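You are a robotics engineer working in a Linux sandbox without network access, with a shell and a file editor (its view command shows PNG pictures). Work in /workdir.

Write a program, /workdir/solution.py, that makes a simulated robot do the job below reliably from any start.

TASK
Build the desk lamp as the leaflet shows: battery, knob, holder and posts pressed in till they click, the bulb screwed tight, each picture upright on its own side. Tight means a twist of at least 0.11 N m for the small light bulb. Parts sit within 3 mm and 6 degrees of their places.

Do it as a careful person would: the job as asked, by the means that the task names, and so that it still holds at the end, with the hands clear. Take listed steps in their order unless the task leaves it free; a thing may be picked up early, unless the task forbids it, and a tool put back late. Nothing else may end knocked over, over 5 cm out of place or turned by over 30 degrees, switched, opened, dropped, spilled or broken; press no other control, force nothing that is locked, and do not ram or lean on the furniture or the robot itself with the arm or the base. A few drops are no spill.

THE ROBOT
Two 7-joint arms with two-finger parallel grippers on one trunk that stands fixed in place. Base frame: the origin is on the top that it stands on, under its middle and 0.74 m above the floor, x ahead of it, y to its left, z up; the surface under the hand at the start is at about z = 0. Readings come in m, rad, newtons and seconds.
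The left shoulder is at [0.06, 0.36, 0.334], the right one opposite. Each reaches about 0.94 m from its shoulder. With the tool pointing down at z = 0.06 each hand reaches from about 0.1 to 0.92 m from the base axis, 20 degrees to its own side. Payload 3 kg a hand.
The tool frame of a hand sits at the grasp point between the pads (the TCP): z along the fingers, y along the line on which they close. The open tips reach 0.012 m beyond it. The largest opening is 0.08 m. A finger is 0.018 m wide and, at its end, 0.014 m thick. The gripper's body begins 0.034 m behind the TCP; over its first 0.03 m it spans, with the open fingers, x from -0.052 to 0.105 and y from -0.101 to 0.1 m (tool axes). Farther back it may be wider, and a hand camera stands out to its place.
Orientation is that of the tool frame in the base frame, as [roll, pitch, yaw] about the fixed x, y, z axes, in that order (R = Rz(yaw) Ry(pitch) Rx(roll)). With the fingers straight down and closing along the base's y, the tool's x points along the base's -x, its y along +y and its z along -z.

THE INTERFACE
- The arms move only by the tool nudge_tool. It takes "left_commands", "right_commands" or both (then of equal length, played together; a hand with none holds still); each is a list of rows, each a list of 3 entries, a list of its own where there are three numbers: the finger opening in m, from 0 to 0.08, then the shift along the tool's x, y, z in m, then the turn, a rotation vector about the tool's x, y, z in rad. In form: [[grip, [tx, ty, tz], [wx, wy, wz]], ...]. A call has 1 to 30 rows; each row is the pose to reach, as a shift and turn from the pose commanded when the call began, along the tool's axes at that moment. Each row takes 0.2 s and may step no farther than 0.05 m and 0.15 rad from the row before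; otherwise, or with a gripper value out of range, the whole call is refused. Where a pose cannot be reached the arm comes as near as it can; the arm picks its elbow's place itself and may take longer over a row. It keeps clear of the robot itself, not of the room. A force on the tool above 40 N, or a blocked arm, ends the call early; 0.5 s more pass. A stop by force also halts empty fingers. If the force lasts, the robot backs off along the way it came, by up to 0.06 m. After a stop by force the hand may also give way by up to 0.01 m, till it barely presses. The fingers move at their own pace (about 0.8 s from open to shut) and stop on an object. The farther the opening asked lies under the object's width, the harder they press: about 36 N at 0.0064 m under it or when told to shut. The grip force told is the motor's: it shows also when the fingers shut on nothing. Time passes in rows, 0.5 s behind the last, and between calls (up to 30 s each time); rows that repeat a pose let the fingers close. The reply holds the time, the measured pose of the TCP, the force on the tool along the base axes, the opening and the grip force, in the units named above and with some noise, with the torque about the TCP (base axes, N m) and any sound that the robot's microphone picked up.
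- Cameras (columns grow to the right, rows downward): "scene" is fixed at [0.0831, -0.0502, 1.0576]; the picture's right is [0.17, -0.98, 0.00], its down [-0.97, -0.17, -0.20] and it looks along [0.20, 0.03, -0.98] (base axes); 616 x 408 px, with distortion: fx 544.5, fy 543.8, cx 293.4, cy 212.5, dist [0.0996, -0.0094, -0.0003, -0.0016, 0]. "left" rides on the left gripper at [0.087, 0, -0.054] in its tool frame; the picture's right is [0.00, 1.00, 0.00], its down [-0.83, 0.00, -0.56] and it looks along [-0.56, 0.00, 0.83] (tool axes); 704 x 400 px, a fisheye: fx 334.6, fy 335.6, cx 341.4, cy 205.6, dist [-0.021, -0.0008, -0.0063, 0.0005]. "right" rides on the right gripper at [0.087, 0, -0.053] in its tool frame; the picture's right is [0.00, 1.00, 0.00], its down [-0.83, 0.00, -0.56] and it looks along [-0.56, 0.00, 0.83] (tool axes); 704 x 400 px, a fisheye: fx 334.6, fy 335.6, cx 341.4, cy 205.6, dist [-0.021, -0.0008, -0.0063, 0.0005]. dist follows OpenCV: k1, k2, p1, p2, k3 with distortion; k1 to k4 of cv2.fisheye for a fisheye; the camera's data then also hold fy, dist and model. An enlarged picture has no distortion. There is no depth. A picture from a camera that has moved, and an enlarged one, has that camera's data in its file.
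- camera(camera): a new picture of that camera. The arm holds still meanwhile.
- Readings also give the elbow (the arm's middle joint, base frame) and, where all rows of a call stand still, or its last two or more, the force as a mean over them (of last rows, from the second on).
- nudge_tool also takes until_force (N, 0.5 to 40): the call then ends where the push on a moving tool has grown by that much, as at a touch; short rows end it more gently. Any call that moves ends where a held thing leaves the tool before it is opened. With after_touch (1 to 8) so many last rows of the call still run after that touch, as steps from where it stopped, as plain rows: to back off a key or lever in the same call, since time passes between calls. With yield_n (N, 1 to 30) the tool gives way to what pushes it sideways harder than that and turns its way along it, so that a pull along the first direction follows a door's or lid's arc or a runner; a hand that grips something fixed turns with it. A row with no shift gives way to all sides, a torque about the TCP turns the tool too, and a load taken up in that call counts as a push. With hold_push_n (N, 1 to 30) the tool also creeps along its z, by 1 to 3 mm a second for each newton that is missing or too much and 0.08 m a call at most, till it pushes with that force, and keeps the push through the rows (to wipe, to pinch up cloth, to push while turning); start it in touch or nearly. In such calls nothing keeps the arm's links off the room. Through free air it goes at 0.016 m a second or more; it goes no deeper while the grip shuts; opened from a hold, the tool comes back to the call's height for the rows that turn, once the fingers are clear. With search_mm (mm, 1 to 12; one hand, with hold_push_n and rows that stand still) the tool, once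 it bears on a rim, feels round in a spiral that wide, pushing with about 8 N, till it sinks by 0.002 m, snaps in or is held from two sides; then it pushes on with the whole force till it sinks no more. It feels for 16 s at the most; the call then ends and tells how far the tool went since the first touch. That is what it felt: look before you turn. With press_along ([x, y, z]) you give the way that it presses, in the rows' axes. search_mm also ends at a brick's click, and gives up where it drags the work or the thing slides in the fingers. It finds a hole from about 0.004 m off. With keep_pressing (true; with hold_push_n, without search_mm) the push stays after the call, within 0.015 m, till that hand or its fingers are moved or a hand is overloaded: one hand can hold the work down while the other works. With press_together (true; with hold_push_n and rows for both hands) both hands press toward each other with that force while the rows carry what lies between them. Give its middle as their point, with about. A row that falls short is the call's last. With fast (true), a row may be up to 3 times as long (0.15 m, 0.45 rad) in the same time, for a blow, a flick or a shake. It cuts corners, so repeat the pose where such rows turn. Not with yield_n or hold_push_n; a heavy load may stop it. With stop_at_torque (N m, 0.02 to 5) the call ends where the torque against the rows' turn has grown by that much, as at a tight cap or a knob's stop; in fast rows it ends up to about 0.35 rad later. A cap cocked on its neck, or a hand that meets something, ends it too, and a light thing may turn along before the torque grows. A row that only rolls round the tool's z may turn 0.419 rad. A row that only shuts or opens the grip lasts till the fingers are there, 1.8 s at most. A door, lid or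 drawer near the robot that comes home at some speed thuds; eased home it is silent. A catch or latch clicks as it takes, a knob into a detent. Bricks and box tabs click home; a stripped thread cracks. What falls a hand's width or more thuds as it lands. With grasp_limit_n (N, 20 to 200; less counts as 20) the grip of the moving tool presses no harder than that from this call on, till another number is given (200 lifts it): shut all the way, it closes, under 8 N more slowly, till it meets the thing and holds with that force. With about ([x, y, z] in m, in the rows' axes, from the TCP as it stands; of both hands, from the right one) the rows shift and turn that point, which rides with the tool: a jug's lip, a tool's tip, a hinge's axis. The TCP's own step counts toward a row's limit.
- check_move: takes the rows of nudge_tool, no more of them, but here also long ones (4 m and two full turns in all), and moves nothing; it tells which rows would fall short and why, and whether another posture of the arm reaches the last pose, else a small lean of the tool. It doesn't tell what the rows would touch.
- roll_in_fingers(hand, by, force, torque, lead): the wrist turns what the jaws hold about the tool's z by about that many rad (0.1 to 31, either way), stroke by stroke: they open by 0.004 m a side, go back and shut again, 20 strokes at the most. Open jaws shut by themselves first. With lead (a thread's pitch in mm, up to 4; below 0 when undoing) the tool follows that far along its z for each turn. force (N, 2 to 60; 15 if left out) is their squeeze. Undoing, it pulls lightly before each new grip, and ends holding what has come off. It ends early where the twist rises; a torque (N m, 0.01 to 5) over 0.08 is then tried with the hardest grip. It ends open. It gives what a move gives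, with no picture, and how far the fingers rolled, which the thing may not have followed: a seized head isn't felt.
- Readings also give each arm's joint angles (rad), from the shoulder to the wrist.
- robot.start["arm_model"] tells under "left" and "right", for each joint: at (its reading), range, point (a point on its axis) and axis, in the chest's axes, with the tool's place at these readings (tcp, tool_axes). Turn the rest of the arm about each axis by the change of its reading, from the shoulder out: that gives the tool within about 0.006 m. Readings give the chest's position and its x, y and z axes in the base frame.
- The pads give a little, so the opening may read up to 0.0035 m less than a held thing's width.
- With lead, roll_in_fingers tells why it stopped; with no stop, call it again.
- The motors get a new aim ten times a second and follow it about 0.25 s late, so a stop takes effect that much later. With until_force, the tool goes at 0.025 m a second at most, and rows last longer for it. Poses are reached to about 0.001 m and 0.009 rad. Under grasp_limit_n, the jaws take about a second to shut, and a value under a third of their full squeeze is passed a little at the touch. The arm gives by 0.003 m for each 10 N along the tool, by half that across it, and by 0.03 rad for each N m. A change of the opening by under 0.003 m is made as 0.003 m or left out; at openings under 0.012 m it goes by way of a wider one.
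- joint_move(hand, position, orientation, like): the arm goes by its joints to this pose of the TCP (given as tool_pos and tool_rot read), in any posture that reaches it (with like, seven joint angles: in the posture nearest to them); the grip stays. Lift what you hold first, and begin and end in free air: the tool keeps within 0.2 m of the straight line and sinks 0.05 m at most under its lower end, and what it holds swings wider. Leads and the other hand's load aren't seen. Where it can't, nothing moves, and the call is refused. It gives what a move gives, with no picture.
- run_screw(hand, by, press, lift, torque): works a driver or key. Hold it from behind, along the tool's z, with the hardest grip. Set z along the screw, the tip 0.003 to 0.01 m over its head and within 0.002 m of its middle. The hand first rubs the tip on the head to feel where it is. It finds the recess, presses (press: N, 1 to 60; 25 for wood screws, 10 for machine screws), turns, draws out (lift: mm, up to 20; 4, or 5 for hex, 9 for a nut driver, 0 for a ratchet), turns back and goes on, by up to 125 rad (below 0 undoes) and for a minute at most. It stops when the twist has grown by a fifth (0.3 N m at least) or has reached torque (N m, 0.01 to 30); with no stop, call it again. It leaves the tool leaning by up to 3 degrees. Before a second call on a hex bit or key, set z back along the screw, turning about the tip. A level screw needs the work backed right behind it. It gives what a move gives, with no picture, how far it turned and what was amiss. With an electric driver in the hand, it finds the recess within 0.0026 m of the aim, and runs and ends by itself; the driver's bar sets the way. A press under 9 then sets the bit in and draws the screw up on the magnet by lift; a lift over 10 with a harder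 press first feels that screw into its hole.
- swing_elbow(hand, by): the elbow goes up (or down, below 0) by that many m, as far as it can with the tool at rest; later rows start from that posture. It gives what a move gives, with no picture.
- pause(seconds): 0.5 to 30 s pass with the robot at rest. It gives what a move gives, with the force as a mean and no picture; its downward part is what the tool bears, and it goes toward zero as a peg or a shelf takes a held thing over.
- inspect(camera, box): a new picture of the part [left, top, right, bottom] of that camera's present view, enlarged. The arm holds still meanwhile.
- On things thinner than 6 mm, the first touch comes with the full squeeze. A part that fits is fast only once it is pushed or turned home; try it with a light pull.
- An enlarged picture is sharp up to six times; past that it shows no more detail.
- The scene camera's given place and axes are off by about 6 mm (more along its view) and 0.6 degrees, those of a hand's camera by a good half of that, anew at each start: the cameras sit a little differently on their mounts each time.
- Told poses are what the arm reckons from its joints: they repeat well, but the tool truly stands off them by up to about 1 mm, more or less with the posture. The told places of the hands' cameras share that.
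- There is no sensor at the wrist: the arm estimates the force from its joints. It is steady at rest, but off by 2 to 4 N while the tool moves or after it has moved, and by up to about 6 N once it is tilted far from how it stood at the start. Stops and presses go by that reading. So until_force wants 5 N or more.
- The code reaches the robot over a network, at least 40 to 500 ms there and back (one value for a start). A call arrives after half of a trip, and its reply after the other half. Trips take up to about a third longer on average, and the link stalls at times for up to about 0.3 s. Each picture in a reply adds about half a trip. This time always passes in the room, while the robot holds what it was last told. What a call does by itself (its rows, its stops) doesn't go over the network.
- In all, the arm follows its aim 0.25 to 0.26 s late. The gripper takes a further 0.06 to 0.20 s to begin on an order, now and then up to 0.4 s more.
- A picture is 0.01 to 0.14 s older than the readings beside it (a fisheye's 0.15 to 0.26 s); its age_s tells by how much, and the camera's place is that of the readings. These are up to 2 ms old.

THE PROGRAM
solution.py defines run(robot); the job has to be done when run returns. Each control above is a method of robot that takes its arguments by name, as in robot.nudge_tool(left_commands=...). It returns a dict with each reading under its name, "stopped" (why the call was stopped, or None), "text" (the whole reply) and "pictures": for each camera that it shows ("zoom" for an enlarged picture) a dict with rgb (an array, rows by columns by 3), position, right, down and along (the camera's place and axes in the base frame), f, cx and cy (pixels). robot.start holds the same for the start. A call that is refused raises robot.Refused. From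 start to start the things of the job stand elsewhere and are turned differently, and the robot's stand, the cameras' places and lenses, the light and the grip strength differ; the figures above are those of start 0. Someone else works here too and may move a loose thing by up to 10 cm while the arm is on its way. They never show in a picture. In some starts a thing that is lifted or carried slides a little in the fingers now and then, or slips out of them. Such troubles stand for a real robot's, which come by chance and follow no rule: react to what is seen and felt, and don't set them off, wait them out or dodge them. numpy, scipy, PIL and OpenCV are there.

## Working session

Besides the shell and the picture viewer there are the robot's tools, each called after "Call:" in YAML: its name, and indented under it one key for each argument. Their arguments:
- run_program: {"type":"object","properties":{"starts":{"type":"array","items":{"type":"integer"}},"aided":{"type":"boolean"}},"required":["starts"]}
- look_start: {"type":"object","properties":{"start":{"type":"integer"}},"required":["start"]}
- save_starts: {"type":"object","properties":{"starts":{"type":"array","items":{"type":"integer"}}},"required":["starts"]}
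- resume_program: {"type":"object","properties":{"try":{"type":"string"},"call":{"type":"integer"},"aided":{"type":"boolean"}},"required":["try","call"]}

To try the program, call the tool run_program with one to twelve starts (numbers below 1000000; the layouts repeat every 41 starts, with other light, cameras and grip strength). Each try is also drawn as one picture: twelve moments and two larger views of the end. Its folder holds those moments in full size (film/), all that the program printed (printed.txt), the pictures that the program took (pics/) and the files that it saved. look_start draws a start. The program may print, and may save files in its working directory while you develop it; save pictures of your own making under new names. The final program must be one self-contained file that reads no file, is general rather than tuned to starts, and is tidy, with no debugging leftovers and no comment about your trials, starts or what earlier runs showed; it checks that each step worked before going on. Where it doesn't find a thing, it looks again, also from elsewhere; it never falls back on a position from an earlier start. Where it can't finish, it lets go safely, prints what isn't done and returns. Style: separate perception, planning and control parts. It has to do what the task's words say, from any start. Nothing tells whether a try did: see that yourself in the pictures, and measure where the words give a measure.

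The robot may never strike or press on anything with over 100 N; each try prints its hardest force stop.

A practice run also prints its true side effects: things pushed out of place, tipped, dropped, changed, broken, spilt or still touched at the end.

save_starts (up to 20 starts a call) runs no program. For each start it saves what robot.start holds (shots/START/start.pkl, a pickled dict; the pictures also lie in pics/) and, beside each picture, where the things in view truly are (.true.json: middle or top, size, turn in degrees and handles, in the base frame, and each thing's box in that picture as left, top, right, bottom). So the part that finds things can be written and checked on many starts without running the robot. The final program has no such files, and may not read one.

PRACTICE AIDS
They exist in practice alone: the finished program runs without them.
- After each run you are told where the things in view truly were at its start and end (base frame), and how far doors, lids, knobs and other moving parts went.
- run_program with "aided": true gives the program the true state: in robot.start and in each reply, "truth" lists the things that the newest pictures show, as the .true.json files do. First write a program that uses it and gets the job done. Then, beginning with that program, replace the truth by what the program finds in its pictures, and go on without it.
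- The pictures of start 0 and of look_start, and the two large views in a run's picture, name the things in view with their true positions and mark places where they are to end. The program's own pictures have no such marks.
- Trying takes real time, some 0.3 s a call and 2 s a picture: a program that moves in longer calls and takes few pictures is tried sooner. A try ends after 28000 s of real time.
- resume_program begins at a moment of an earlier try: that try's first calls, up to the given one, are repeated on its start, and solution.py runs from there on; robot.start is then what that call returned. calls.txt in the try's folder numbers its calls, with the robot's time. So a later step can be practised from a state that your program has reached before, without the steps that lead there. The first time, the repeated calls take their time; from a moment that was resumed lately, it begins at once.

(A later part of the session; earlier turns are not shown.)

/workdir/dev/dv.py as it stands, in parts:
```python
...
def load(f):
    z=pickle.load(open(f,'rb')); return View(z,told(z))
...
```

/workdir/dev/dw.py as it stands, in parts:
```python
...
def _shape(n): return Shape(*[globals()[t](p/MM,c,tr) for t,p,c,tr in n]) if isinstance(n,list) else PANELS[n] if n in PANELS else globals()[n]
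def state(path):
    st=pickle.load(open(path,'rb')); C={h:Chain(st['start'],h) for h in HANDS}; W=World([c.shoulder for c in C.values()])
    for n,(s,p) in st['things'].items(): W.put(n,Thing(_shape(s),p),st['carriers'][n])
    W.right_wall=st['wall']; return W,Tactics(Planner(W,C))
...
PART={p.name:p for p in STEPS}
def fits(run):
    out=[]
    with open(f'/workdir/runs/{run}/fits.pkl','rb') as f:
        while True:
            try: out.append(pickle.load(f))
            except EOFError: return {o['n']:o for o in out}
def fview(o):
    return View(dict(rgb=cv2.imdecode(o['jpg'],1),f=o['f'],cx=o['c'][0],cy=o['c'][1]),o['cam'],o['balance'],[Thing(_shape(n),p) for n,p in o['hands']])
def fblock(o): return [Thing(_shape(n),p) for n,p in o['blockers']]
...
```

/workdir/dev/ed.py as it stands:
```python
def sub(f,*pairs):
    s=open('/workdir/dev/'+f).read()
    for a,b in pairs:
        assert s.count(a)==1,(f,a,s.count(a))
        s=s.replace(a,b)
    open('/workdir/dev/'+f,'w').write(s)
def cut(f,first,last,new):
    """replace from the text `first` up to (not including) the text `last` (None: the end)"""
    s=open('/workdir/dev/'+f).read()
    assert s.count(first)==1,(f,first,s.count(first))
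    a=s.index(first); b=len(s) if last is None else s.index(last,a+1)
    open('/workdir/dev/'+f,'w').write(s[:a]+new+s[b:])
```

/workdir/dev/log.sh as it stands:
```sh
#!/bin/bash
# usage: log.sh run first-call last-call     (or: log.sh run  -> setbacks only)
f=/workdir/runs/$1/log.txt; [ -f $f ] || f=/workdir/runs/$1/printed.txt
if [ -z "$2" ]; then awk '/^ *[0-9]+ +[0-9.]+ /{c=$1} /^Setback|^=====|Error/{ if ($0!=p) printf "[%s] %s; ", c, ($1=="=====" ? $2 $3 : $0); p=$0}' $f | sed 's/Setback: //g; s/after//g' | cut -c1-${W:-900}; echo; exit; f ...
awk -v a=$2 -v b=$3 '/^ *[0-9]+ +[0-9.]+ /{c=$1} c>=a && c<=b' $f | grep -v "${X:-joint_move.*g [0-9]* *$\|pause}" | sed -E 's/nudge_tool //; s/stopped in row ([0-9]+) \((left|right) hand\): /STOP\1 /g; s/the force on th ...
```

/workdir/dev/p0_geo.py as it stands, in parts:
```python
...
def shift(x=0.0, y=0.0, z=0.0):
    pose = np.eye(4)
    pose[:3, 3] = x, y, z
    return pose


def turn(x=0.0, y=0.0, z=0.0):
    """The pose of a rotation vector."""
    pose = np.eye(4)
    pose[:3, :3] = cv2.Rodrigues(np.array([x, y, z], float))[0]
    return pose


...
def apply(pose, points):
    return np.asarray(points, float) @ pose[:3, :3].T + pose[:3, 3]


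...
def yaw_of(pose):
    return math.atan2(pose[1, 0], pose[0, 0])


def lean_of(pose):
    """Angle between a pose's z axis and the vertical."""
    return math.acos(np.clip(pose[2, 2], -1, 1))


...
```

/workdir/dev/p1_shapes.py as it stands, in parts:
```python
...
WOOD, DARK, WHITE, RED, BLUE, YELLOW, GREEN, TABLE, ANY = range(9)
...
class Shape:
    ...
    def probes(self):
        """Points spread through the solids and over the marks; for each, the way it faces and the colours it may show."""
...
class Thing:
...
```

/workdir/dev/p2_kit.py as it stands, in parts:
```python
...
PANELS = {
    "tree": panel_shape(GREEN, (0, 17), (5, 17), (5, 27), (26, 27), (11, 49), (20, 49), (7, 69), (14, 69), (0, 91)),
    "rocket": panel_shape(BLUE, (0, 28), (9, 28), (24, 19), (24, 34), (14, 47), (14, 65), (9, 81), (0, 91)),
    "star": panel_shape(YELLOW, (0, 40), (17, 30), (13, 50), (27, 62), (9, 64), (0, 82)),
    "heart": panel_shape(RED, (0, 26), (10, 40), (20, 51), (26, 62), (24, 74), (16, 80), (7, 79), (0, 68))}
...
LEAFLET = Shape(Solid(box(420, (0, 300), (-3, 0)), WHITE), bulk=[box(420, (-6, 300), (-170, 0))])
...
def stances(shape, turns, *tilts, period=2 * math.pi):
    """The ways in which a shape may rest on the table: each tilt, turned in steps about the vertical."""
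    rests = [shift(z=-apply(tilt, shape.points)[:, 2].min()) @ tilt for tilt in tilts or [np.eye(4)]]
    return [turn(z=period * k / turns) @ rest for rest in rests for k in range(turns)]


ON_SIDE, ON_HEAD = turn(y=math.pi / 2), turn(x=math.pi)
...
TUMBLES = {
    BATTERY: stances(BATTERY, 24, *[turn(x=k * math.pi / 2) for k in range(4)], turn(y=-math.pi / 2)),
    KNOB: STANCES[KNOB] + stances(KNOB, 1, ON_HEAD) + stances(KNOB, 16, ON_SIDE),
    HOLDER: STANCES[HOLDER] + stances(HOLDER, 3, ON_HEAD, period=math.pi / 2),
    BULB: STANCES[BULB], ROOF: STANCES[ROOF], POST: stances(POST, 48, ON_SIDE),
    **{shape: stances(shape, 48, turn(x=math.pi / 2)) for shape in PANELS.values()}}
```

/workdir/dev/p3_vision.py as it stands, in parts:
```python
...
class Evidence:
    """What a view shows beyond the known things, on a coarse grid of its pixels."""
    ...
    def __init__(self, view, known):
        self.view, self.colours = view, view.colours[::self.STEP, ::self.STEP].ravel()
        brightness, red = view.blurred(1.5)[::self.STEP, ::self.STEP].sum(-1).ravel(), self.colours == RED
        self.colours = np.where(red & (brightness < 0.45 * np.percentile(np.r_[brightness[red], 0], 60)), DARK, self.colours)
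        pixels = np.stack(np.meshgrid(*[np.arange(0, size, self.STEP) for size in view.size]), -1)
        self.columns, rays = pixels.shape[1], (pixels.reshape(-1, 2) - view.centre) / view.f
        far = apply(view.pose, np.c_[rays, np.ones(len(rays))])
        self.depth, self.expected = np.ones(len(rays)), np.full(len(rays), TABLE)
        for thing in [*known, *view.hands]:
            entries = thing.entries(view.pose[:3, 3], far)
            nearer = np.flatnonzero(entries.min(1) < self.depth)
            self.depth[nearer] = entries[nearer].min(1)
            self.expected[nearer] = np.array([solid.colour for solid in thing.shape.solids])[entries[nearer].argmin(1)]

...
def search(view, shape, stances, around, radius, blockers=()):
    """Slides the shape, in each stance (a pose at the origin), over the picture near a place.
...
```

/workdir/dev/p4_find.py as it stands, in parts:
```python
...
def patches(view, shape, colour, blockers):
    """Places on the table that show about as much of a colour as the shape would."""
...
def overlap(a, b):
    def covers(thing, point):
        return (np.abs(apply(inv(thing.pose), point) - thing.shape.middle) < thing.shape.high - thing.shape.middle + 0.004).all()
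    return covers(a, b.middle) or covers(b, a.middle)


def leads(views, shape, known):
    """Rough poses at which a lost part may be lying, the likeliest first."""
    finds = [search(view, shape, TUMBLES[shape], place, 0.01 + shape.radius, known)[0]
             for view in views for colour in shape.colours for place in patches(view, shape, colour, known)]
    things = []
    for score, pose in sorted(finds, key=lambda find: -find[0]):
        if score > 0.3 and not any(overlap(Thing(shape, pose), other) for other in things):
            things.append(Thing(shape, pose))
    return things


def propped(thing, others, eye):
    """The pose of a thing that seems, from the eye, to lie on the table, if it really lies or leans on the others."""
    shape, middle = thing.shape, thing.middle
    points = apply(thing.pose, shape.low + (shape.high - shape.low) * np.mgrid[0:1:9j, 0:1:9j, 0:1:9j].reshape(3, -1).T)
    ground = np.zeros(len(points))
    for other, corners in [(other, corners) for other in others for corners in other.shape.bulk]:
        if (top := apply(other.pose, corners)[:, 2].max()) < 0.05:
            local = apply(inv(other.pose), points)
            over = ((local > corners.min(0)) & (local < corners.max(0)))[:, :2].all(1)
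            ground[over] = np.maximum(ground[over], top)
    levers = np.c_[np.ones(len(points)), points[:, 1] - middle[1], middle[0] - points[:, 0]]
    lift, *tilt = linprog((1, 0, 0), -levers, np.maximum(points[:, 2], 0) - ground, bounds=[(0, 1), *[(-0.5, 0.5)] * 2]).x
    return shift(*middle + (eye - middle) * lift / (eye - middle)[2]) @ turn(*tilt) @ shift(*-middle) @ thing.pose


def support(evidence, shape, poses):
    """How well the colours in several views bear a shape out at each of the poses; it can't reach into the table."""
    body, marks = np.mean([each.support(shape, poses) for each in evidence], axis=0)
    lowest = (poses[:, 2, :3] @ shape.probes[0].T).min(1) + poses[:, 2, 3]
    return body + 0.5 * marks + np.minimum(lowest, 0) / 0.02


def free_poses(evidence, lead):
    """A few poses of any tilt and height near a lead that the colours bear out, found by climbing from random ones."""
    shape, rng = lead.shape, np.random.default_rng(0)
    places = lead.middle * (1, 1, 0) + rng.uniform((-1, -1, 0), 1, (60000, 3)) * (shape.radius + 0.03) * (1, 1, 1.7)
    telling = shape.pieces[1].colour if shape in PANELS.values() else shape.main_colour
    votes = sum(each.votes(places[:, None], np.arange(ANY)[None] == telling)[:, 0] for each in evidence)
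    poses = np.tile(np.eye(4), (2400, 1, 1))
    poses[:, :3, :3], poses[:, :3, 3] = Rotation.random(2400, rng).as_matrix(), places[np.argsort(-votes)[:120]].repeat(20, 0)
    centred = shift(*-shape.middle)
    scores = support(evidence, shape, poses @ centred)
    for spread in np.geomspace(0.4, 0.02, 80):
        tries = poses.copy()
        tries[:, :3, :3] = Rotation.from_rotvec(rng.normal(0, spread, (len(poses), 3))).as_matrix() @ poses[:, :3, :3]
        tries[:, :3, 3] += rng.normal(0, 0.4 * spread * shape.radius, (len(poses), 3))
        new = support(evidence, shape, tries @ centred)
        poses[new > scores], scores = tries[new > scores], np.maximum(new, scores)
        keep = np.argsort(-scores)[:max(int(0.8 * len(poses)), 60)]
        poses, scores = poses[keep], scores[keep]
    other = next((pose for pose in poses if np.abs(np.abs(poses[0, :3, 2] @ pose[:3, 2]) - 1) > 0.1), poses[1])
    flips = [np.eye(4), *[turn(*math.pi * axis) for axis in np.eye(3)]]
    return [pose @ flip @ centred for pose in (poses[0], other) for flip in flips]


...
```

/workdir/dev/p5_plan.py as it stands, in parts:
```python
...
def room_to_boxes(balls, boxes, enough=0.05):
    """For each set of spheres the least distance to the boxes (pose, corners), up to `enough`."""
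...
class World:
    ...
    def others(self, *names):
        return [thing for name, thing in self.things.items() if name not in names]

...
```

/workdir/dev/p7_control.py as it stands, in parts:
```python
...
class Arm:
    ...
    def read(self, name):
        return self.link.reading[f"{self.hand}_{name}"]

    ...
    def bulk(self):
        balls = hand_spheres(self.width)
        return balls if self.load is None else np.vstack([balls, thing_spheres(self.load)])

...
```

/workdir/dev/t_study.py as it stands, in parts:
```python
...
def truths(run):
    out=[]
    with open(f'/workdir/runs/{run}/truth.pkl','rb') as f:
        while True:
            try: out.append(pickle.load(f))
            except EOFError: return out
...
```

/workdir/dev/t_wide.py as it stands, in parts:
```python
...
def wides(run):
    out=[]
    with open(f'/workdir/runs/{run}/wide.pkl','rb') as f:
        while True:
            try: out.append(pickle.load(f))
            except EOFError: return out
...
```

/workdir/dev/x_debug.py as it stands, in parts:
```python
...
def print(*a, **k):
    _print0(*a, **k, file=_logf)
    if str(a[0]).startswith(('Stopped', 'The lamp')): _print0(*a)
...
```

View /workdir/tmp/a.png

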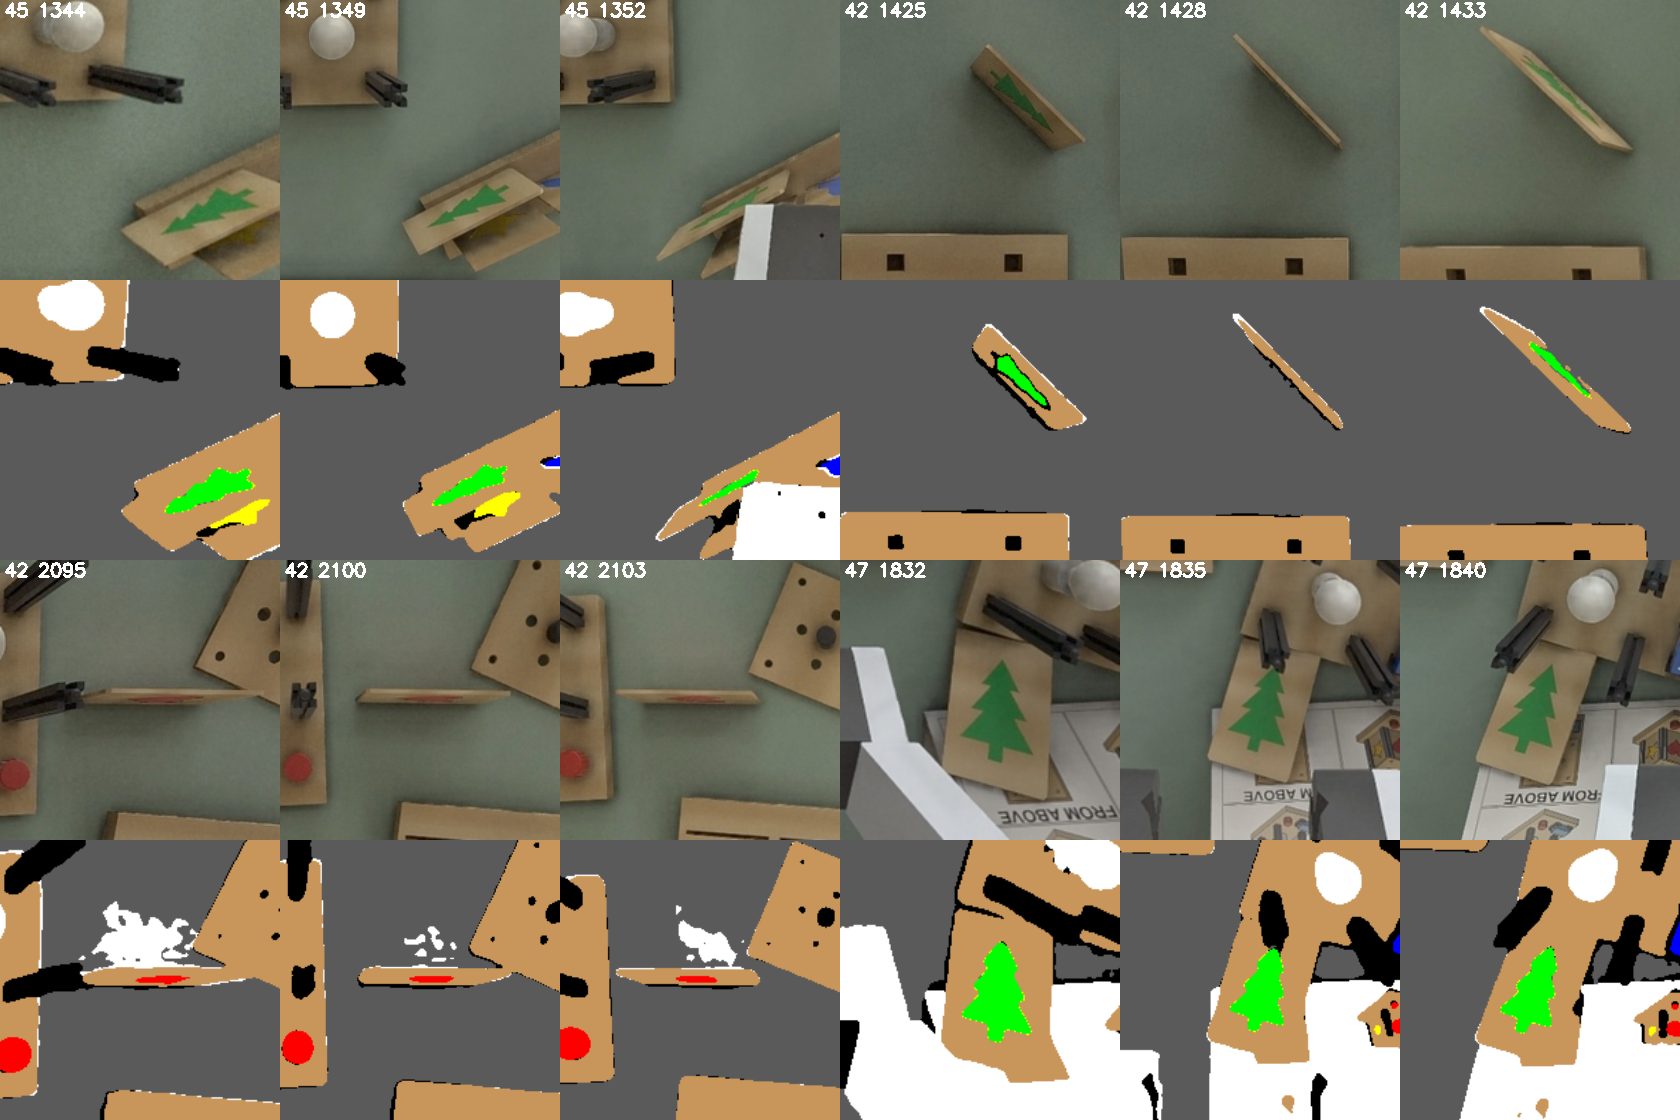

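```bash
cd /workdir/dev; ./log.sh 037_start42 580 603 | cut -c1-210 | grep -v "joint_move\| pause \| fit "; echo; ./log.sh 037_start47 3346 3360 | cut -c1-210 | grep -v "joint_move\| pause \| fit "; echo; ./log.sh 037_start42 2040 2066 | cut -c1-200| grep -v " pause \| fit "; grep -A6 "^--- 2042 \|^--- 2064 " ../runs/037_start42/texts.txt | cut -c1-400 | grep -i "reach\|short"; echo;  ./log.sh 037_start55 196 212 | cut -c1-200| grep -v " pause "
```

```text
 582 1415.5 travel left [519.2 88. 98.1] F [2.3 -1.1 2.3] Mz -0.17 w 0.0 g 23 rows 4 [0. 0. 100. -0. -0. -0.] {'uf': 10.0} 
 583 1417.4 snatch left [519. 88. 98.2] F [2.3 -1. 2.3] Mz -0.19 w 80.0 g 0 rows 1 [0. 0. -0. -0. -0. -0.] 
 585 1420.7 close_on left [518.5 87.5 73.7] F [2.4 -0.7 1.8] Mz -0.23 w 80.0 g 0 rows 1 [0.41 -0.1 24.8 -0.5 4. 0.3] {'uf': 8.0} 
 587 1425.4 close_on left [518.8 88.3 38.8] F [0.9 -0.9 1.6] Mz -0.08 w 80.0 g 0 rows 12 [-0.56 0.4 35.2 -3.6 -5. 1.3] {'uf': 8.0} 
 588 1427.1 close_on left [520.3 87.3 42.9] F [2. -0.7 0.6] Mz -0.33 w 27.0 g 1 rows 1 [0. 0. 0. 0. -0. 0.] STOP1 the force on the tool passed its limit at 40 N (the readings are from after 
Setback: STOP1 the force on the tool passed its limit at 40 N (the readings are from after the stop); the commanded pose is now the measured one
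 589 1431.2 travel left [519.8 89.2 200.4] F [1.9 -0.9 -0.8] Mz -0.04 w 12.5 g 32 rows 6 [-1.44 0.5 -159.9 0. -0. -0. ] 
 591 1437.7 travel left [518.6 88. 98.4] F [2.5 0. 1.3] Mz -0.12 w 12.5 g 32 rows 4 [0. 0. 100. 0. -0. 0.] {'uf': 10.0} 
 592 1439.4 snatch left [518.6 88. 98.5] F [2.5 -0.1 1.5] Mz -0.12 w 80.0 g 0 rows 1 [0. 0. 0. 0. -0. 0.] {'heard': 'thud'} 
 594 1442.8 close_on left [519.1 87.4 73.7] F [2.1 0.6 2.2] Mz -0.22 w 80.0 g 0 rows 2 [-0.16 -0.2 25.1 1.5 0. -3.2] {'uf': 8.0} 
 596 1447.6 close_on left [519. 87.7 37.9] F [1.7 -0.6 2.4] Mz -0.11 w 80.0 g 0 rows 12 [0.2 0.46 35.2 -0.5 0. 6.7] {'uf': 8.0} 
 597 1449.5 close_on left [518.9 87.7 38. ] F [1.8 -0.5 2.3] Mz -0.10 w 0.0 g 23 rows 1 [0. -0. 0. 0. -0. 0.] 
 599 1452.8 let_go left [518.9 87.7 37.9] F [1.8 -0.6 2.3] Mz -0.10 w 80.0 g 0 rows 1 [0. -0. 0. 0. -0. 0.] 
 600 1454.4 let_go left [518.7 88.5 97.6] F [2.2 -1. -0.8] Mz -0.16 w 80.0 g 0 rows 3 [0. -0. -60. 0. -0. 0.] 
Setback: the bulb didn't come to lie between the fingers
 601 1456.2 travel left [518.7 88.4 198.1] F [2.4 -0.7 -0.6] Mz -0.23 w 80.0 g 0 rows 4 [-0. -0. -100. 0. -0. 0.] 

3348 7980.1 travel left [384.3 217.4 75.4] F [4.2 2.1 1.8] Mz -0.04 w 0.0 g 20 rows 6 [0. -0. 140. 0. 0. 0.] {'uf': 10.0} 
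3349 7982.0 snatch left [384. 217.6 75.1] F [4. 2.1 1.8] Mz -0.03 w 79.5 g 0 rows 1 [0. 0. 0. 0. 0. 0.] 
3351 7985.1 close_on left [384.8 217.2 50.1] F [2.8 1.6 1.1] Mz -0.15 w 79.5 g 0 rows 1 [-0.37 0.6 24.8 -3.5 4. -1.1] {'uf': 8.0} 
3353 7989.7 close_on left [385.3 216.6 15.7] F [3. 1.8 2.6] Mz 0.00 w 79.5 g 0 rows 12 [-0.27 -0.3 34.8 4.5 0. -1.1] {'uf': 8.0} 
3354 7991.9 close_on left [385.7 216.8 15. ] F [4.4 0.7 2.5] Mz -0.02 w 79.8 g 0 rows 6 [-0. 0. 5. 0. 0. 0.] {'uf': 8.0} STOP6 force
3356 7994.3 relax left [385.6 216.7 15.1] F [4.1 1.2 2.3] Mz -0.01 w 79.8 g 0 rows 1 [-0.1 -0.1 -0.1 0. 0. -0. ] 
3357 7995.7 close_on left [386.6 215.2 21.3] F [2.1 2.4 4.2] Mz -0.21 w 38.9 g 1 rows 1 [0. 0. 0. 0. 0. -0.] STOP1 the force on the tool passed its limit at 40 N (the readings are from after
Setback: STOP1 the force on the tool passed its limit at 40 N (the readings are from after the stop); the commanded pose is now the measured one
3358 7999.6 travel left [388.4 215.6 200.5] F [2.7 2.8 -0.9] Mz -0.28 w 2.6 g 27 rows 6 [0. 3.71 -179.9 0. 0. -0. ] 
3360 8007.4 travel left [386.5 216. 75.5] F [2.9 2.5 3.3] Mz -0.03 w 2.6 g 26 rows 6 [0. -0. 140. -0. -0. 0.] {'uf': 10.0} 

2042 5035.8 travel right [72. 163. 124.4] F [-0.2 -3.8 4.7] Mz -0.04 w 80.0 g 0 rows 5 [-67.76 -0. 99.0 -0. 0. -0. ] {'uf': 10.0} {'right hand out of reach, approached as far as the arm can'
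Setback: the right arm fell short
2043 5037.4 travel right [72.7 162.3 184.4] F [1.6 -4.2 1.8] Mz -0.27 w 80.0 g 0 rows 3 [33.73 0.0 -49.6 -0. 0. 0. ] 
2061 5102.6 travel right [99.5 165.1 66.3] F [1.1 -4.8 2.9] Mz -0.04 w 80.0 g 0 rows 6 [-79.05 -0. 115.5 0. -0. 0. ] {'uf': 10.0} 
2062 5103.8 snatch right [99.5 165. 66.4] F [1.1 -4.8 2.7] Mz -0.04 w 80.0 g 0 rows 1 [0. 0. -0. 0. -0. 0.] 
2064 5106.3 close_on right [95.3 164.7 61.2] F [1.3 -4.5 1.7] Mz -0.16 w 80.0 g 0 rows 2 [0.07 0.0 25.3 -1.7 3. 0.2] {'uf': 8.0} {'right hand out of reach, approached as far as the arm can':
Setback: the right arm fell short
Setback: joint_move was refused: it found no way there; nothing moved
Setback: joint_move was refused: it found no way there; nothing moved
Setback: joint_move was refused: it found no way there; nothing moved
===== FAILED star the star couldn't be fitted
===== heart after call 2067 cpu 1357 real 4865

 197 543.9 travel left [206. -185.5 204.9] F [-1.2 0.4 -1.2] Mz -0.05 w 62.6 g 0 rows 2 [-3.34 -0.0 -59.9 0. 0. 0. ] 
 199 550.0 travel left [187.1 -139.4 145.4] F [-0.9 0.5 -0.2] Mz -0.02 w 62.6 g 0 rows 3 [3.34 0.0 59.9 0. 0. 0. ] {'uf': 10.0} 
 202 553.9 travel left [186.7 -139.1 204.8] F [-1.1 0.2 -1.5] Mz -0.10 w 62.6 g 0 rows 3 [-3.34 -0.0 -59.9 0. 0. 0. ] 
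 204 559.6 travel left [206.4 -172.4 145.4] F [-0.7 0.1 -0.2] Mz 0.08 w 62.6 g 0 rows 3 [3.34 0.0 59.9 -0. 0. 0. ] {'uf': 10.0} 
 study score 0.86 at [158.17 -177.5 8.5 ] z axis [0. -0. -1.] 6s
 fit 20 (call 191) study BATTERY match 0.93 moved [-0.81 -0.9 -0. -0. -0. -3119.6]
 fit 21 (call 196) study BATTERY match 0.73 moved [-0.81 -0.9 -0. -0. -0. -3119.6]
 fit 22 (call 201) study BATTERY match 0.84 moved [-0.81 -0.9 -0. -0. -0. -3119.6]
 fit 23 (call 206) study BATTERY match 0.67 moved [-0.81 -0.9 -0. -0. -0. -3119.6]
 207 570.4 travel left [206.5 -171.9 205.4] F [-1.9 -0.6 -0.9] Mz -0.08 w 62.6 g 0 rows 3 [-3.34 -0.0 -59.9 -0. 0. 0. ] 
 209 577.0 travel left [158.3 -177.8 74.3] F [-0.6 0.2 0.2] Mz -0.06 w 62.6 g 0 rows 4 [0. 0. 80. 0. 0. -0.] {'uf': 10.0} 
 210 578.7 pick left [158.4 -177.7 74.3] F [-0.7 0.4 0.1] Mz -0.07 w 59.5 g 0 rows 1 [-0. 0. 0. 0. 0. -0.] 
 fit 24 (call 212) locate BATTERY match 0.01 moved [-0.01 0.0 -0. 0.0 0.0 1.4]
Setback: the battery isn't where it was
```

```bash
cd /workdir/dev; cat > /tmp/t.py <<'EOF'
import sys
sys.argv=['x']; exec(open('/workdir/dev/dw.py').read().split("if __name__")[0])
for r in sorted(glob.glob('/workdir/runs/037_*')):
    F=fits(r.split('/')[-1]); out=[]
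    for n,o in F.items():
        if o['who']=='berth' and o['match']>.3 or o['who']=='confirm' and o['shape'] in PANELS:
            v=fview(o); b,m=Evidence(v,fblock(o)).support(_shape(o['shape']),o['pose'][None])
            out.append('%d %s %s %.2f/%.2f/%.2f'%(o['call'],o['who'][0],o['shape'][:5],o['match'],b[0],m[0]))
    print(r[-2:],' | '.join(out))
EOF
OMP_NUM_THREADS=1 python3 /tmp/t.py; grep " study " ../runs/037_start47/log.txt | grep "fit" | awk '{gsub(/[()]/,""); if ($4>1935 && $4<1980) print $2,$4,$8}' | tr '\n' ';'
```

```text
42 106 b BATTE 0.70/0.94/1.00 | 824 b POST 0.70/0.78/0.00 | 1872 c rocke 0.91/0.53/0.00 | 2113 b heart 0.32/-0.31/-0.92 | 2262 b heart 0.33/-0.28/-0.96
44 
45 905 b POST 0.71/0.83/0.00 | 1671 b rocke 0.78/-0.17/1.00 | 1689 c rocke 0.86/0.44/0.00 | 1735 b star 0.35/-0.02/-1.00 | 1833 c star 0.84/0.36/0.00 | 1980 c heart 0.91/0.50/0.00 | 2019 b ROOF 0.76/0.77/0.00
47 2626 c rocke 0.90/0.22/0.00 | 3266 c star 0.91/0.47/0.00 | 4342 c heart 0.92/0.53/0.00
52 853 b POST 0.70/0.94/0.00 | 1467 b rocke 0.76/0.10/1.00 | 1483 c rocke 0.81/0.11/0.00 | 1519 b star 0.72/0.01/1.00 | 1536 c star 0.83/0.34/0.00 | 1576 b heart 0.42/-0.12/-0.94 | 1595 c heart 0.26/-0.54/0.00 | 1599 c heart 0.14/-0.13/-1.00 | 1605 c heart 0.18/-0.23/-1.00 | 1628 b heart 0.35/-0.25/-0.88 | 1647 c heart 0.26/-0.54/0.00 | 1651 c heart 0.13/-0.12/-1.00 | 1657 c heart 0.27/-0.24/-0.86 | 1680 b heart 0.35/-0.29/-0.89 | 1752 b heart 0.42/-0.21/-0.89 | 1771 c heart 0.24/-0.57/0.00 | 1775 c heart 0.12/-0.08/-1.00 | 1781 c heart 0.27/-0.24/-0.88 | 1804 b heart 0.43/-0.23/-0.89 | 1823 c heart 0.24/-0.54/0.00 | 1827 c heart 0.16/-0.09/-1.00 | 1833 c heart 0.15/-0.20/-1.00 | 1856 b heart 0.44/-0.11/-0.94 | 1875 c heart 0.24/-0.47/0.00 | 1879 c heart 0.15/-0.15/-1.00 | 1885 c heart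 0.28/-0.18/-0.86 | 1919 b ROOF 0.74/0.75/0.00
55 358 b KNOB 0.90/1.00/0.00 | 968 b POST 0.71/0.90/0.00 | 1030 b POST 0.60/0.87/0.00 | 1112 b POST 0.72/0.97/0.00 | 1480 c tree 0.91/0.51/0.00 | 1519 b rocke 0.33/-0.12/-1.00 | 1523 b rocke 0.66/0.11/1.00 | 1541 c rocke 0.82/0.33/0.00 | 1578 b star 0.77/0.02/1.00 | 1596 c star 0.83/0.25/0.00 | 1636 b heart 0.32/-0.28/-1.00 | 1729 c heart 0.86/0.48/0.00 | 1743 c heart 0.79/0.27/0.00
242 1943 0.09;243 1947 0.36;244 1952 0.02;245 1957 0.26;246 1961 0.27;247 1967 0.14;248 1973 0.29;249 1976 0.26;
```

```bash
cd /workdir/dev; python3 dw.py 037_start47 "range(242,250)" 4 420; cat t_study.py
```

```text
import sys; A=sys.argv; sys.argv=['x']
exec(open('dw.py').read().split("if __name__")[0])
def truths(run):
    out=[]
    with open(f'/workdir/runs/{run}/truth.pkl','rb') as f:
        while True:
            try: out.append(pickle.load(f))
            except EOFError: return out
KEY=dict(BATTERY='battery',KNOB='knob',HOLDER='holder',BULB='light bulb',POST='post',ROOF='roof')
def cases(run):
    F=fits(run); T=truths(run); groups={}
    for n,o in F.items():
        if o['who']=='study': groups.setdefault(o['prior'].tobytes(),[]).append(o)
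    for g in groups.values():
        o=g[0]; key=KEY.get(o['shape'],o['shape']); lead=Thing(_shape(o['shape']),o['prior'])
        ts=[np.array(t['centre']) for c,L in T if o['call']-8<=c<=g[-1]['call'] for t in L if key in t['name']]
        t=min(ts,key=lambda p:np.linalg.norm(p[:2]-lead.middle[:2])) if ts else np.zeros(3)
        yield g,lead,t
if A[0].endswith('t_study.py'):
  ims=[]
  for run in A[1].split(','):
    for g,lead,t in cases(run):
        if len(A)>2 and g[0]['n'] not in eval(A[2]): continue
        views=[fview(o) for o in g]; known=fblock(g[0]); t0=time.time(); f=study(views,lead,known); old=Thing(lead.shape,g[0]['pose'])
        ev=[Evidence(v,known) for v in views]; b,m=np.mean([e.support(lead.shape,f.thing.pose[None]) for e in ev],0)[:,0]
        print(run[-2:],g[0]['n'],g[0]['shape'][:5],'score %.2f body %.2f marks %.2f'%(f.score,b,m),'err',((f.thing.middle-t)*1e3).round().astype(int),'z %.0f'%(t[2]*1e3),'up',f.thing.pose[2,:3].round(2),'vs old %.0fmm %.2f'%(1e3*np.linalg.norm(f.thing.middle-old.middle),f.thing.pose[:3,2]@old.pose[:3,2]),'%.0fs'%(time.time()-t0),flush=True)
        ims+=[cv2.resize(draw(v,[(lead.shape,f.thing.pose,known)]),(330,330),interpolation=cv2.INTER_AREA) for v in views[:3]]
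  if len(A)>2: tile(ims,6)
```

View /workdir/tmp/a.png

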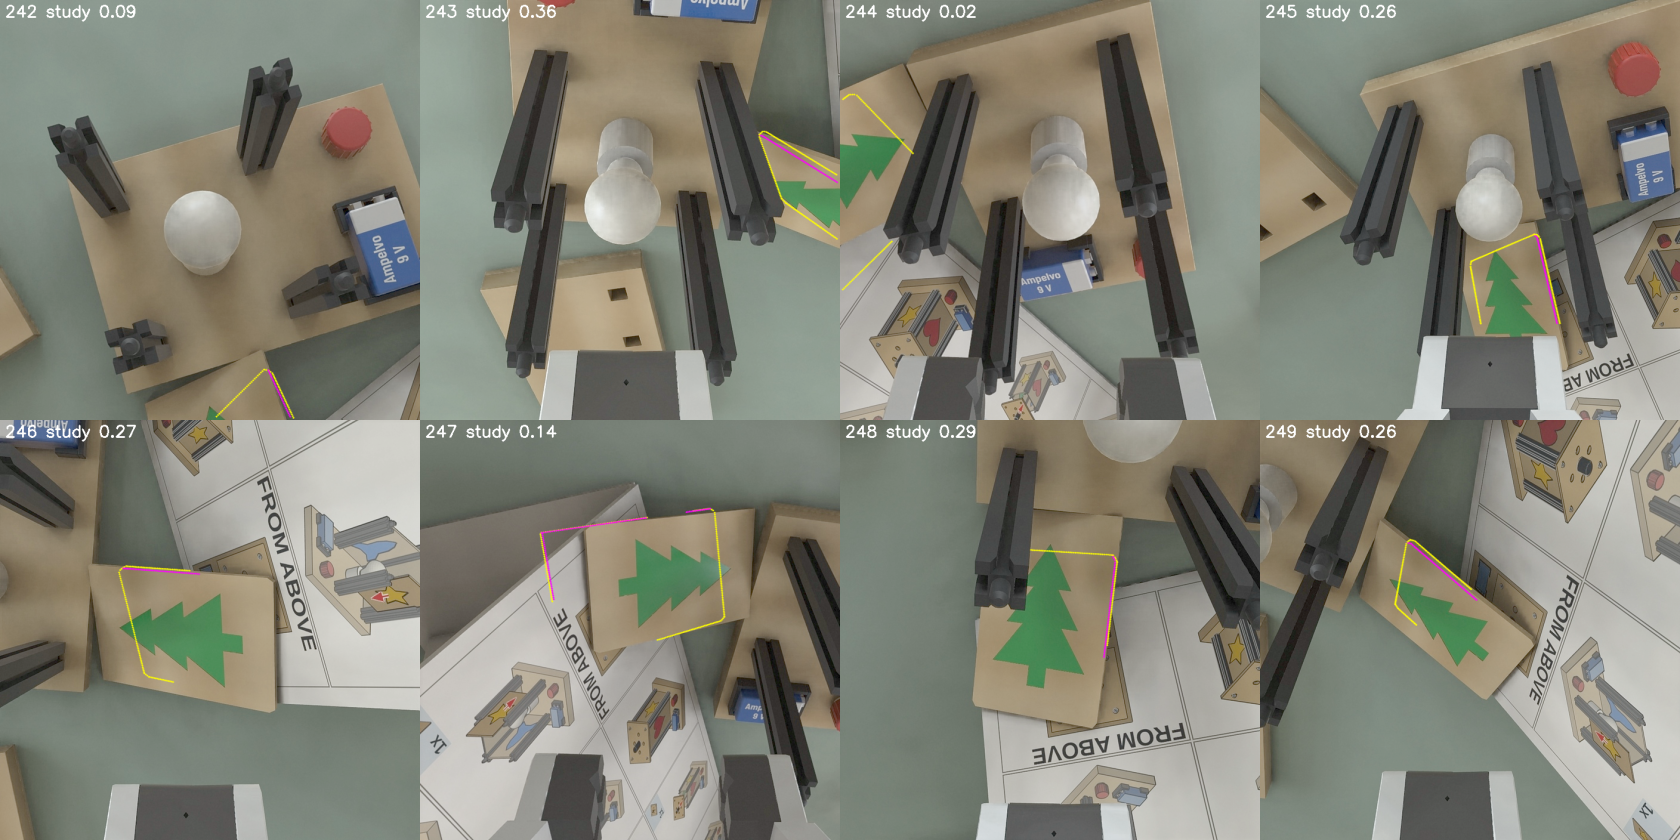

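```bash
cd /workdir/dev; cat > /tmp/t.py <<'EOF'
import sys
sys.argv=['x']; exec(open('/workdir/dev/t_study.py').read().split("if A[0]")[0])
for r in sorted(glob.glob('/workdir/runs/03[57]_*')):
    W,K=state(r+'/state_battery.pkl'); T=truths(r.split('/')[-1]); t=next(t for c,L in T for t in L if 'leaflet' in t['name'])
    if 'leaflet' not in W.things: print(r,'none'); continue
    P=W.things['leaflet'].pose; print(r[-11:],apply(inv(P),np.array(t['centre']))*1e3,'yaw',t['yaw'],round(math.degrees(yaw_of(P))),'tilt %.1f'%math.degrees(lean_of(P)),'foot z %.0f'%(P[2,3]*1e3),t.get('size'))
EOF
OMP_NUM_THREADS=1 python3 /tmp/t.py
```

```text
035_start43 [ -0.01 158.16 -20.35] yaw -89.0 -89 tilt 60.1 foot z 6 [0.42, 0.193, 0.265]
035_start46 [ -0.23 158.8  -20.85] yaw -87.0 -87 tilt 59.9 foot z 6 [0.42, 0.193, 0.265]
035_start48 [ -0.16 158.57 -20.15] yaw -90.0 -90 tilt 59.8 foot z 6 [0.42, 0.193, 0.265]
035_start49 [  1.23 158.31 -20.42] yaw -93.0 -93 tilt 60.0 foot z 6 [0.42, 0.193, 0.265]
035_start50 [  0.3  158.91 -20.99] yaw -91.0 -91 tilt 60.0 foot z 6 [0.42, 0.193, 0.265]
035_start51 [  0.64 158.27 -19.62] yaw -91.0 -91 tilt 59.9 foot z 6 [0.42, 0.193, 0.265]
035_start52 [ -0.89 158.11 -18.84] yaw -92.0 -92 tilt 59.8 foot z 6 [0.42, 0.193, 0.265]
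035_start53 [  1.6  159.06 -20.86] yaw -90.0 -89 tilt 59.9 foot z 6 [0.42, 0.193, 0.265]
035_start54 [ -0.01 157.53 -20.55] yaw -93.0 -93 tilt 60.3 foot z 6 [0.42, 0.193, 0.265]
035_start56 [  0.13 158.52 -20.75] yaw -88.0 -88 tilt 60.0 foot z 6 [0.42, 0.193, 0.265]
035_start57 [  0.41 157.92 -20.35] yaw -93.0 -93 tilt 60.1 foot z 6 [0.42, 0.193, 0.265]
035_start59 [ -0.7  158.38 -21.6 ] yaw -90.0 -90 tilt 60.3 foot z 6 [0.42, 0.193, 0.265]
037_start42 [  0.21 158.16 -19.93] yaw -90.0 -90 tilt 60.0 foot z 6 [0.42, 0.193, 0.265]
037_start44 [  1.8  158.05 -19.63] yaw -91.0 -91 tilt 59.9 foot z 6 [0.42, 0.193, 0.265]
037_start45 [ -0.22 158.93 -20.98] yaw -91.0 -91 tilt 60.0 foot z 6 [0.42, 0.193, 0.265]
037_start47 [ -1.03 158.72 -20.32] yaw -90.0 -91 tilt 59.9 foot z 6 [0.42, 0.193, 0.265]
037_start52 [ -0.7  158.29 -19.85] yaw -92.0 -92 tilt 59.9 foot z 6 [0.42, 0.193, 0.265]
037_start55 [  0.28 158.59 -20.51] yaw -98.0 -98 tilt 59.9 foot z 6 [0.42, 0.193, 0.265]
```

```bash
cd /workdir/dev; cat > /tmp/e2.py <<'EOF'
from ed import *
cut('p4_find.py','def leads(views, shape, known):','def propped(','''def outside_leaflet(points, known):
    """For each set of points how far, up to a little, it stays clear of the leaflet on its easel."""
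    boxes = [(thing.pose, thing.shape.bulk[0]) for thing in known if thing.shape is LEAFLET]
    return room_to_boxes(np.concatenate([points, 0 * points[..., :1]], -1), boxes)


def telling_colour(shape):
    """As a row of flags: the colour by which a shape is best told from others."""
    return np.arange(ANY)[None] == (shape.pieces[1].colour if shape in PANELS.values() else shape.main_colour)


def glimpses(views, shape, known):
    """Places at any height where several views agree on a shape's colour, which no known thing accounts for."""
    points = np.random.default_rng(0).uniform((0, -0.55, 0), (0.75, 0.9, 0.13), (600000, 1, 3))
    votes = np.array([Evidence(view, known).votes(points, telling_colour(shape))[:, 0] for view in views])
    merit = (votes == 1).sum(0) - 2 * (votes < 0).sum(0)
    agreed = (merit > 0) & (outside_leaflet(points, known) > 0.01)
    points, weights, places = points[agreed, 0][:3000], 4.0 ** merit[agreed][:3000], []
    near = np.linalg.norm(points[:, None] - points, axis=2) < 0.025
    while len(places) < 3 and (near @ weights).max(initial=0) > 40:
        cluster = near[np.argmax(near @ weights)]
        places.append(np.average(points[cluster], 0, weights[cluster]))
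        weights = weights * (np.linalg.norm(points - places[-1], axis=1) > shape.radius + 0.02)
    return [Thing(shape, shift(*place - shape.middle)) for place in places]


def leads(views, shape, known):
    """Rough poses at which a lost part may be lying, the likeliest first."""
    finds = [search(view, shape, TUMBLES[shape], place, 0.01 + shape.radius, known)[0]
             for view in views for colour in shape.colours for place in patches(view, shape, colour, known)]
    things = []
    for score, pose in sorted(finds, key=lambda find: -find[0]):
        if score > 0.3 and not any(overlap(Thing(shape, pose), other) for other in things):
            things.append(Thing(shape, pose))
    return things


''')
sub('p4_find.py',
('''    """How well the colours in several views bear a shape out at each of the poses; it can't reach into the table."""
    body, marks = np.mean([each.support(shape, poses) for each in evidence], axis=0)
    lowest = (poses[:, 2, :3] @ shape.probes[0].T).min(1) + poses[:, 2, 3]
    return body + 0.5 * marks + np.minimum(lowest, 0) / 0.02
''','''    """How well the colours in several views bear a shape out at each of the poses; it can't reach into table or leaflet."""
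    body, marks = np.mean([each.support(shape, poses) for each in evidence], axis=0)
    points = shape.probes[0][::3] @ poses[:, :3, :3].transpose(0, 2, 1) + poses[:, None, :3, 3]
    room = np.minimum(points[..., 2].min(1), outside_leaflet(points, evidence[0].known) + 0.003)
    return body + 0.5 * marks + np.minimum(room, 0) / 0.02
'''),
('''    telling = shape.pieces[1].colour if shape in PANELS.values() else shape.main_colour
    votes = sum(each.votes(places[:, None], np.arange(ANY)[None] == telling)[:, 0] for each in evidence)
''','''    votes = sum(each.votes(places[:, None], telling_colour(shape))[:, 0] for each in evidence)
'''))
sub('p3_vision.py',("self.view, self.colours = view, view.colours","self.view, self.known, self.colours = view, known, view.colours"))
sub('p2_kit.py',("**{shape: stances(shape, 48, turn(x=math.pi / 2)) for shape in PANELS.values()}}",
 "**{shape: stances(shape, 48, turn(x=math.pi / 2), ON_SIDE) for shape in PANELS.values()}}"))
EOF
PYTHONPATH=. python3 /tmp/e2.py; cat > t_glimpse.py <<'EOF'
import sys
pats=sys.argv[1:]; sys.argv=['x']
exec(open('t_wide.py').read().split("if __name__=='__main__' and args")[0])
for f in sorted(sum([glob.glob('/workdir/runs/'+a) for a in pats],[])):
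    run=f.split('/')[3]; st=pickle.load(open(f,'rb')); W,K=state(f); name=st['part']; shape=PART[name].shape
    ws=[o for o in wides(run) if o['call']<st['calls']]
    k=len(ws)
    while k>1 and ws[k-1]['call']-ws[k-2]['call']<9: k-=1
    views=[fview(o) for o in ws[k-1:k+3]]; known=W.others(name); t0=time.time()
    g=glimpses(views,shape,known); t=W.things.get(name)
    print(run[-2:],name,st['calls'],len(views),'found',t and (t.middle*1e3).round(),'|',[int(np.linalg.norm(x.middle-t.middle)*1e3) for x in g] if t else [(x.middle*1e3).round().tolist() for x in g],'%.0fs'%(time.time()-t0),flush=True)
EOF
export OMP_NUM_THREADS=1; (python3 t_study.py 037_start47 "[242,246]" > /tmp/l1.txt 2>&1; python3 t_glimpse.py '037_start5*/lost_*' >> /tmp/l1.txt 2>&1) &
python3 t_glimpse.py '037_start4[25]/lost_*' '037_start47/lost_tree*'; wait; cat /tmp/l1.txt
```

```text
42 bulb 577 4 found [519.  88.  30.] | [13, 489, 479] 1s
42 bulb 640 4 found [439.  66.  14.] | [14, 430, 429] 1s
42 heart 2238 4 found None | [[269.0, 232.0, 27.0], [562.0, 244.0, 102.0]] 1s
42 heart 2356 4 found None | [[269.0, 223.0, 20.0], [328.0, 113.0, 37.0], [561.0, 245.0, 103.0]] 1s
42 holder 451 4 found [453. -43.  14.] | [13, 508, 446] 1s
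42 knob 248 4 found [345. 204.  12.] | [4, 210, 248] 1s
42 knob 328 4 found [247. -90.  12.] | [2, 520, 38] 1s
42 post 2 950 4 found [195. 124.  29.] | [24, 212, 240] 1s
42 post 3 1098 4 found [370. -27.  19.] | [11, 351, 455] 1s
42 post 4 1236 4 found [210. 215.   8.] | [11, 287, 204] 1s
42 rocket 1642 4 found [439. 330.  18.] | [3, 305, 257] 1s
42 rocket 1721 4 found [441. 327.  18.] | [1, 314, 254] 1s
42 rocket 1807 4 found [ 227. -121.    4.] | [12, 184, 350] 1s
42 roof 2452 4 found [398. 149.  29.] | [34, 296, 162] 1s
42 star 1931 4 found [108. 126.   2.] | [13] 1s
42 star 1985 4 found [ 80. 175.   2.] | [12] 1s
42 star 2040 4 found [ 55. 162.   2.] | [16, 121] 1s
42 tree 1395 4 found [236. 139.  37.] | [29] 1s
42 tree 1486 4 found None | [[281.0, 774.0, 107.0], [173.0, 807.0, 80.0], [284.0, 869.0, 50.0]] 1s
42 tree 1563 4 found None | [[274.0, 824.0, 71.0], [172.0, 807.0, 79.0], [271.0, 732.0, 119.0]] 1s
45 battery 132 4 found [187. 105.   9.] | [12, 355, 419] 1s
45 battery 204 4 found [219. -89.   9.] | [12, 485, 484] 1s
45 bulb 577 4 found [ 490. -240.   14.] | [677, 697, 401] 1s
45 heart 1911 4 found [405. 299.  15.] | [7, 272] 1s
45 holder 450 4 found [343. -33.  32.] | [6, 424, 443] 1s
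45 knob 320 4 found [189. 121.   8.] | [6, 371, 367] 1s
45 post 1 821 4 found [372. 162.  82.] | [378, 12, 93] 1s
45 post 3 996 4 found [370. 250.   8.] | [37, 427, 651] 1s
45 post 4 1167 4 found [204. 122.   8.] | [19, 225, 675] 1s
45 post 4 1245 4 found [196. -43.   8.] | [25, 193, 163] 1s
45 star 1763 4 found [451. 162.   2.] | [11] 1s
45 tree 1478 4 found None | [[477.0, 240.0, 57.0], [281.0, 774.0, 107.0], [284.0, 870.0, 49.0]] 1s
45 tree 1631 4 found None | [[477.0, 241.0, 57.0], [281.0, 773.0, 108.0], [284.0, 870.0, 49.0]] 1s
47 tree 1976 4 found None | [[525.0, -27.0, 43.0], [268.0, 837.0, 65.0], [216.0, 757.0, 114.0]] 1s
47 tree 2130 4 found [547. -29.  58.] | [26, 909, 853] 1s
47 tree 2296 4 found None | [[529.0, -31.0, 51.0], [172.0, 813.0, 77.0], [215.0, 736.0, 121.0]] 1s
47 242 tree score 0.34 body 0.62 marks 0.46 err [ 2  3 19] z 38 up [0.21 0.5  0.84] vs old 4mm 1.00 23s
47 246 tree score 0.48 body 0.81 marks 0.69 err [0 0 8] z 38 up [-0.3  -0.7   0.64] vs old 19mm 0.99 7s
52 battery 129 4 found [ 198. -162.    9.] | [14, 476, 366] 1s
52 bulb 596 4 found [423. 369.  14.] | [356, 327, 389] 1s
52 bulb 669 4 found [460. -62.  14.] | [3, 528, 569] 1s
52 heart 1711 4 found [422. 330.  14.] | [4, 312, 218] 1s
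52 holder 391 4 found [ 224. -254.   14.] | [572, 5, 641] 1s
52 holder 454 4 found [368. 144.  14.] | [17, 329, 356] 1s
52 knob 240 4 found [ 571. -322.    8.] | [636, 13, 70] 1s
52 post 2 940 4 found [219. -73.   9.] | [20, 224, 552] 1s
52 post 3 1078 4 found [347. -90.   8.] | [28, 344, 435] 1s
52 post 4 1217 4 found [ 410. -232.   17.] | [30, 458, 324] 1s
52 tree 1363 4 found None | [[285.0, 742.0, 67.0], [268.0, 878.0, 60.0], [154.0, 795.0, 35.0]] 1s
52 tree 1429 4 found None | [[285.0, 742.0, 67.0], [269.0, 877.0, 59.0], [154.0, 795.0, 35.0]] 1s
55 battery 134 4 found [270. -47.   9.] | [7, 332] 1s
55 battery 206 4 found [ 158. -178.    9.] | [14, 63, 495] 1s
55 battery 248 4 found [  69. -167.    9.] | [12, 74, 525] 1s
55 bulb 685 4 found [476.  41.  14.] | [8, 476, 405] 1s
55 heart 1668 4 found [426. 434.   2.] | [17, 431] 1s
55 holder 449 4 found [202. 113.  15.] | [8, 225, 280] 1s
55 holder 517 4 found [155. -63.  15.] | [6, 367, 189] 1s
55 post 1 931 4 found [ 334. -104.   73.] | [328, 13, 477] 1s
55 post 4 1198 4 found [ 405. -153.    8.] | [25, 418, 139] 1s
55 post 4 1274 4 found [ 523. -304.    8.] | [38, 591, 293] 1s
55 roof 1802 4 found [153. 218.  12.] | [47, 101, 488] 1s
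55 roof 2021 4 found [372.  73. 132.] | [60, 184, 238] 1s
55 roof 2095 4 found [ 488. -300.   12.] | [42, 185, 387] 1s
55 tree 1413 4 found [390. 529.   2.] | [32, 125] 1s
```

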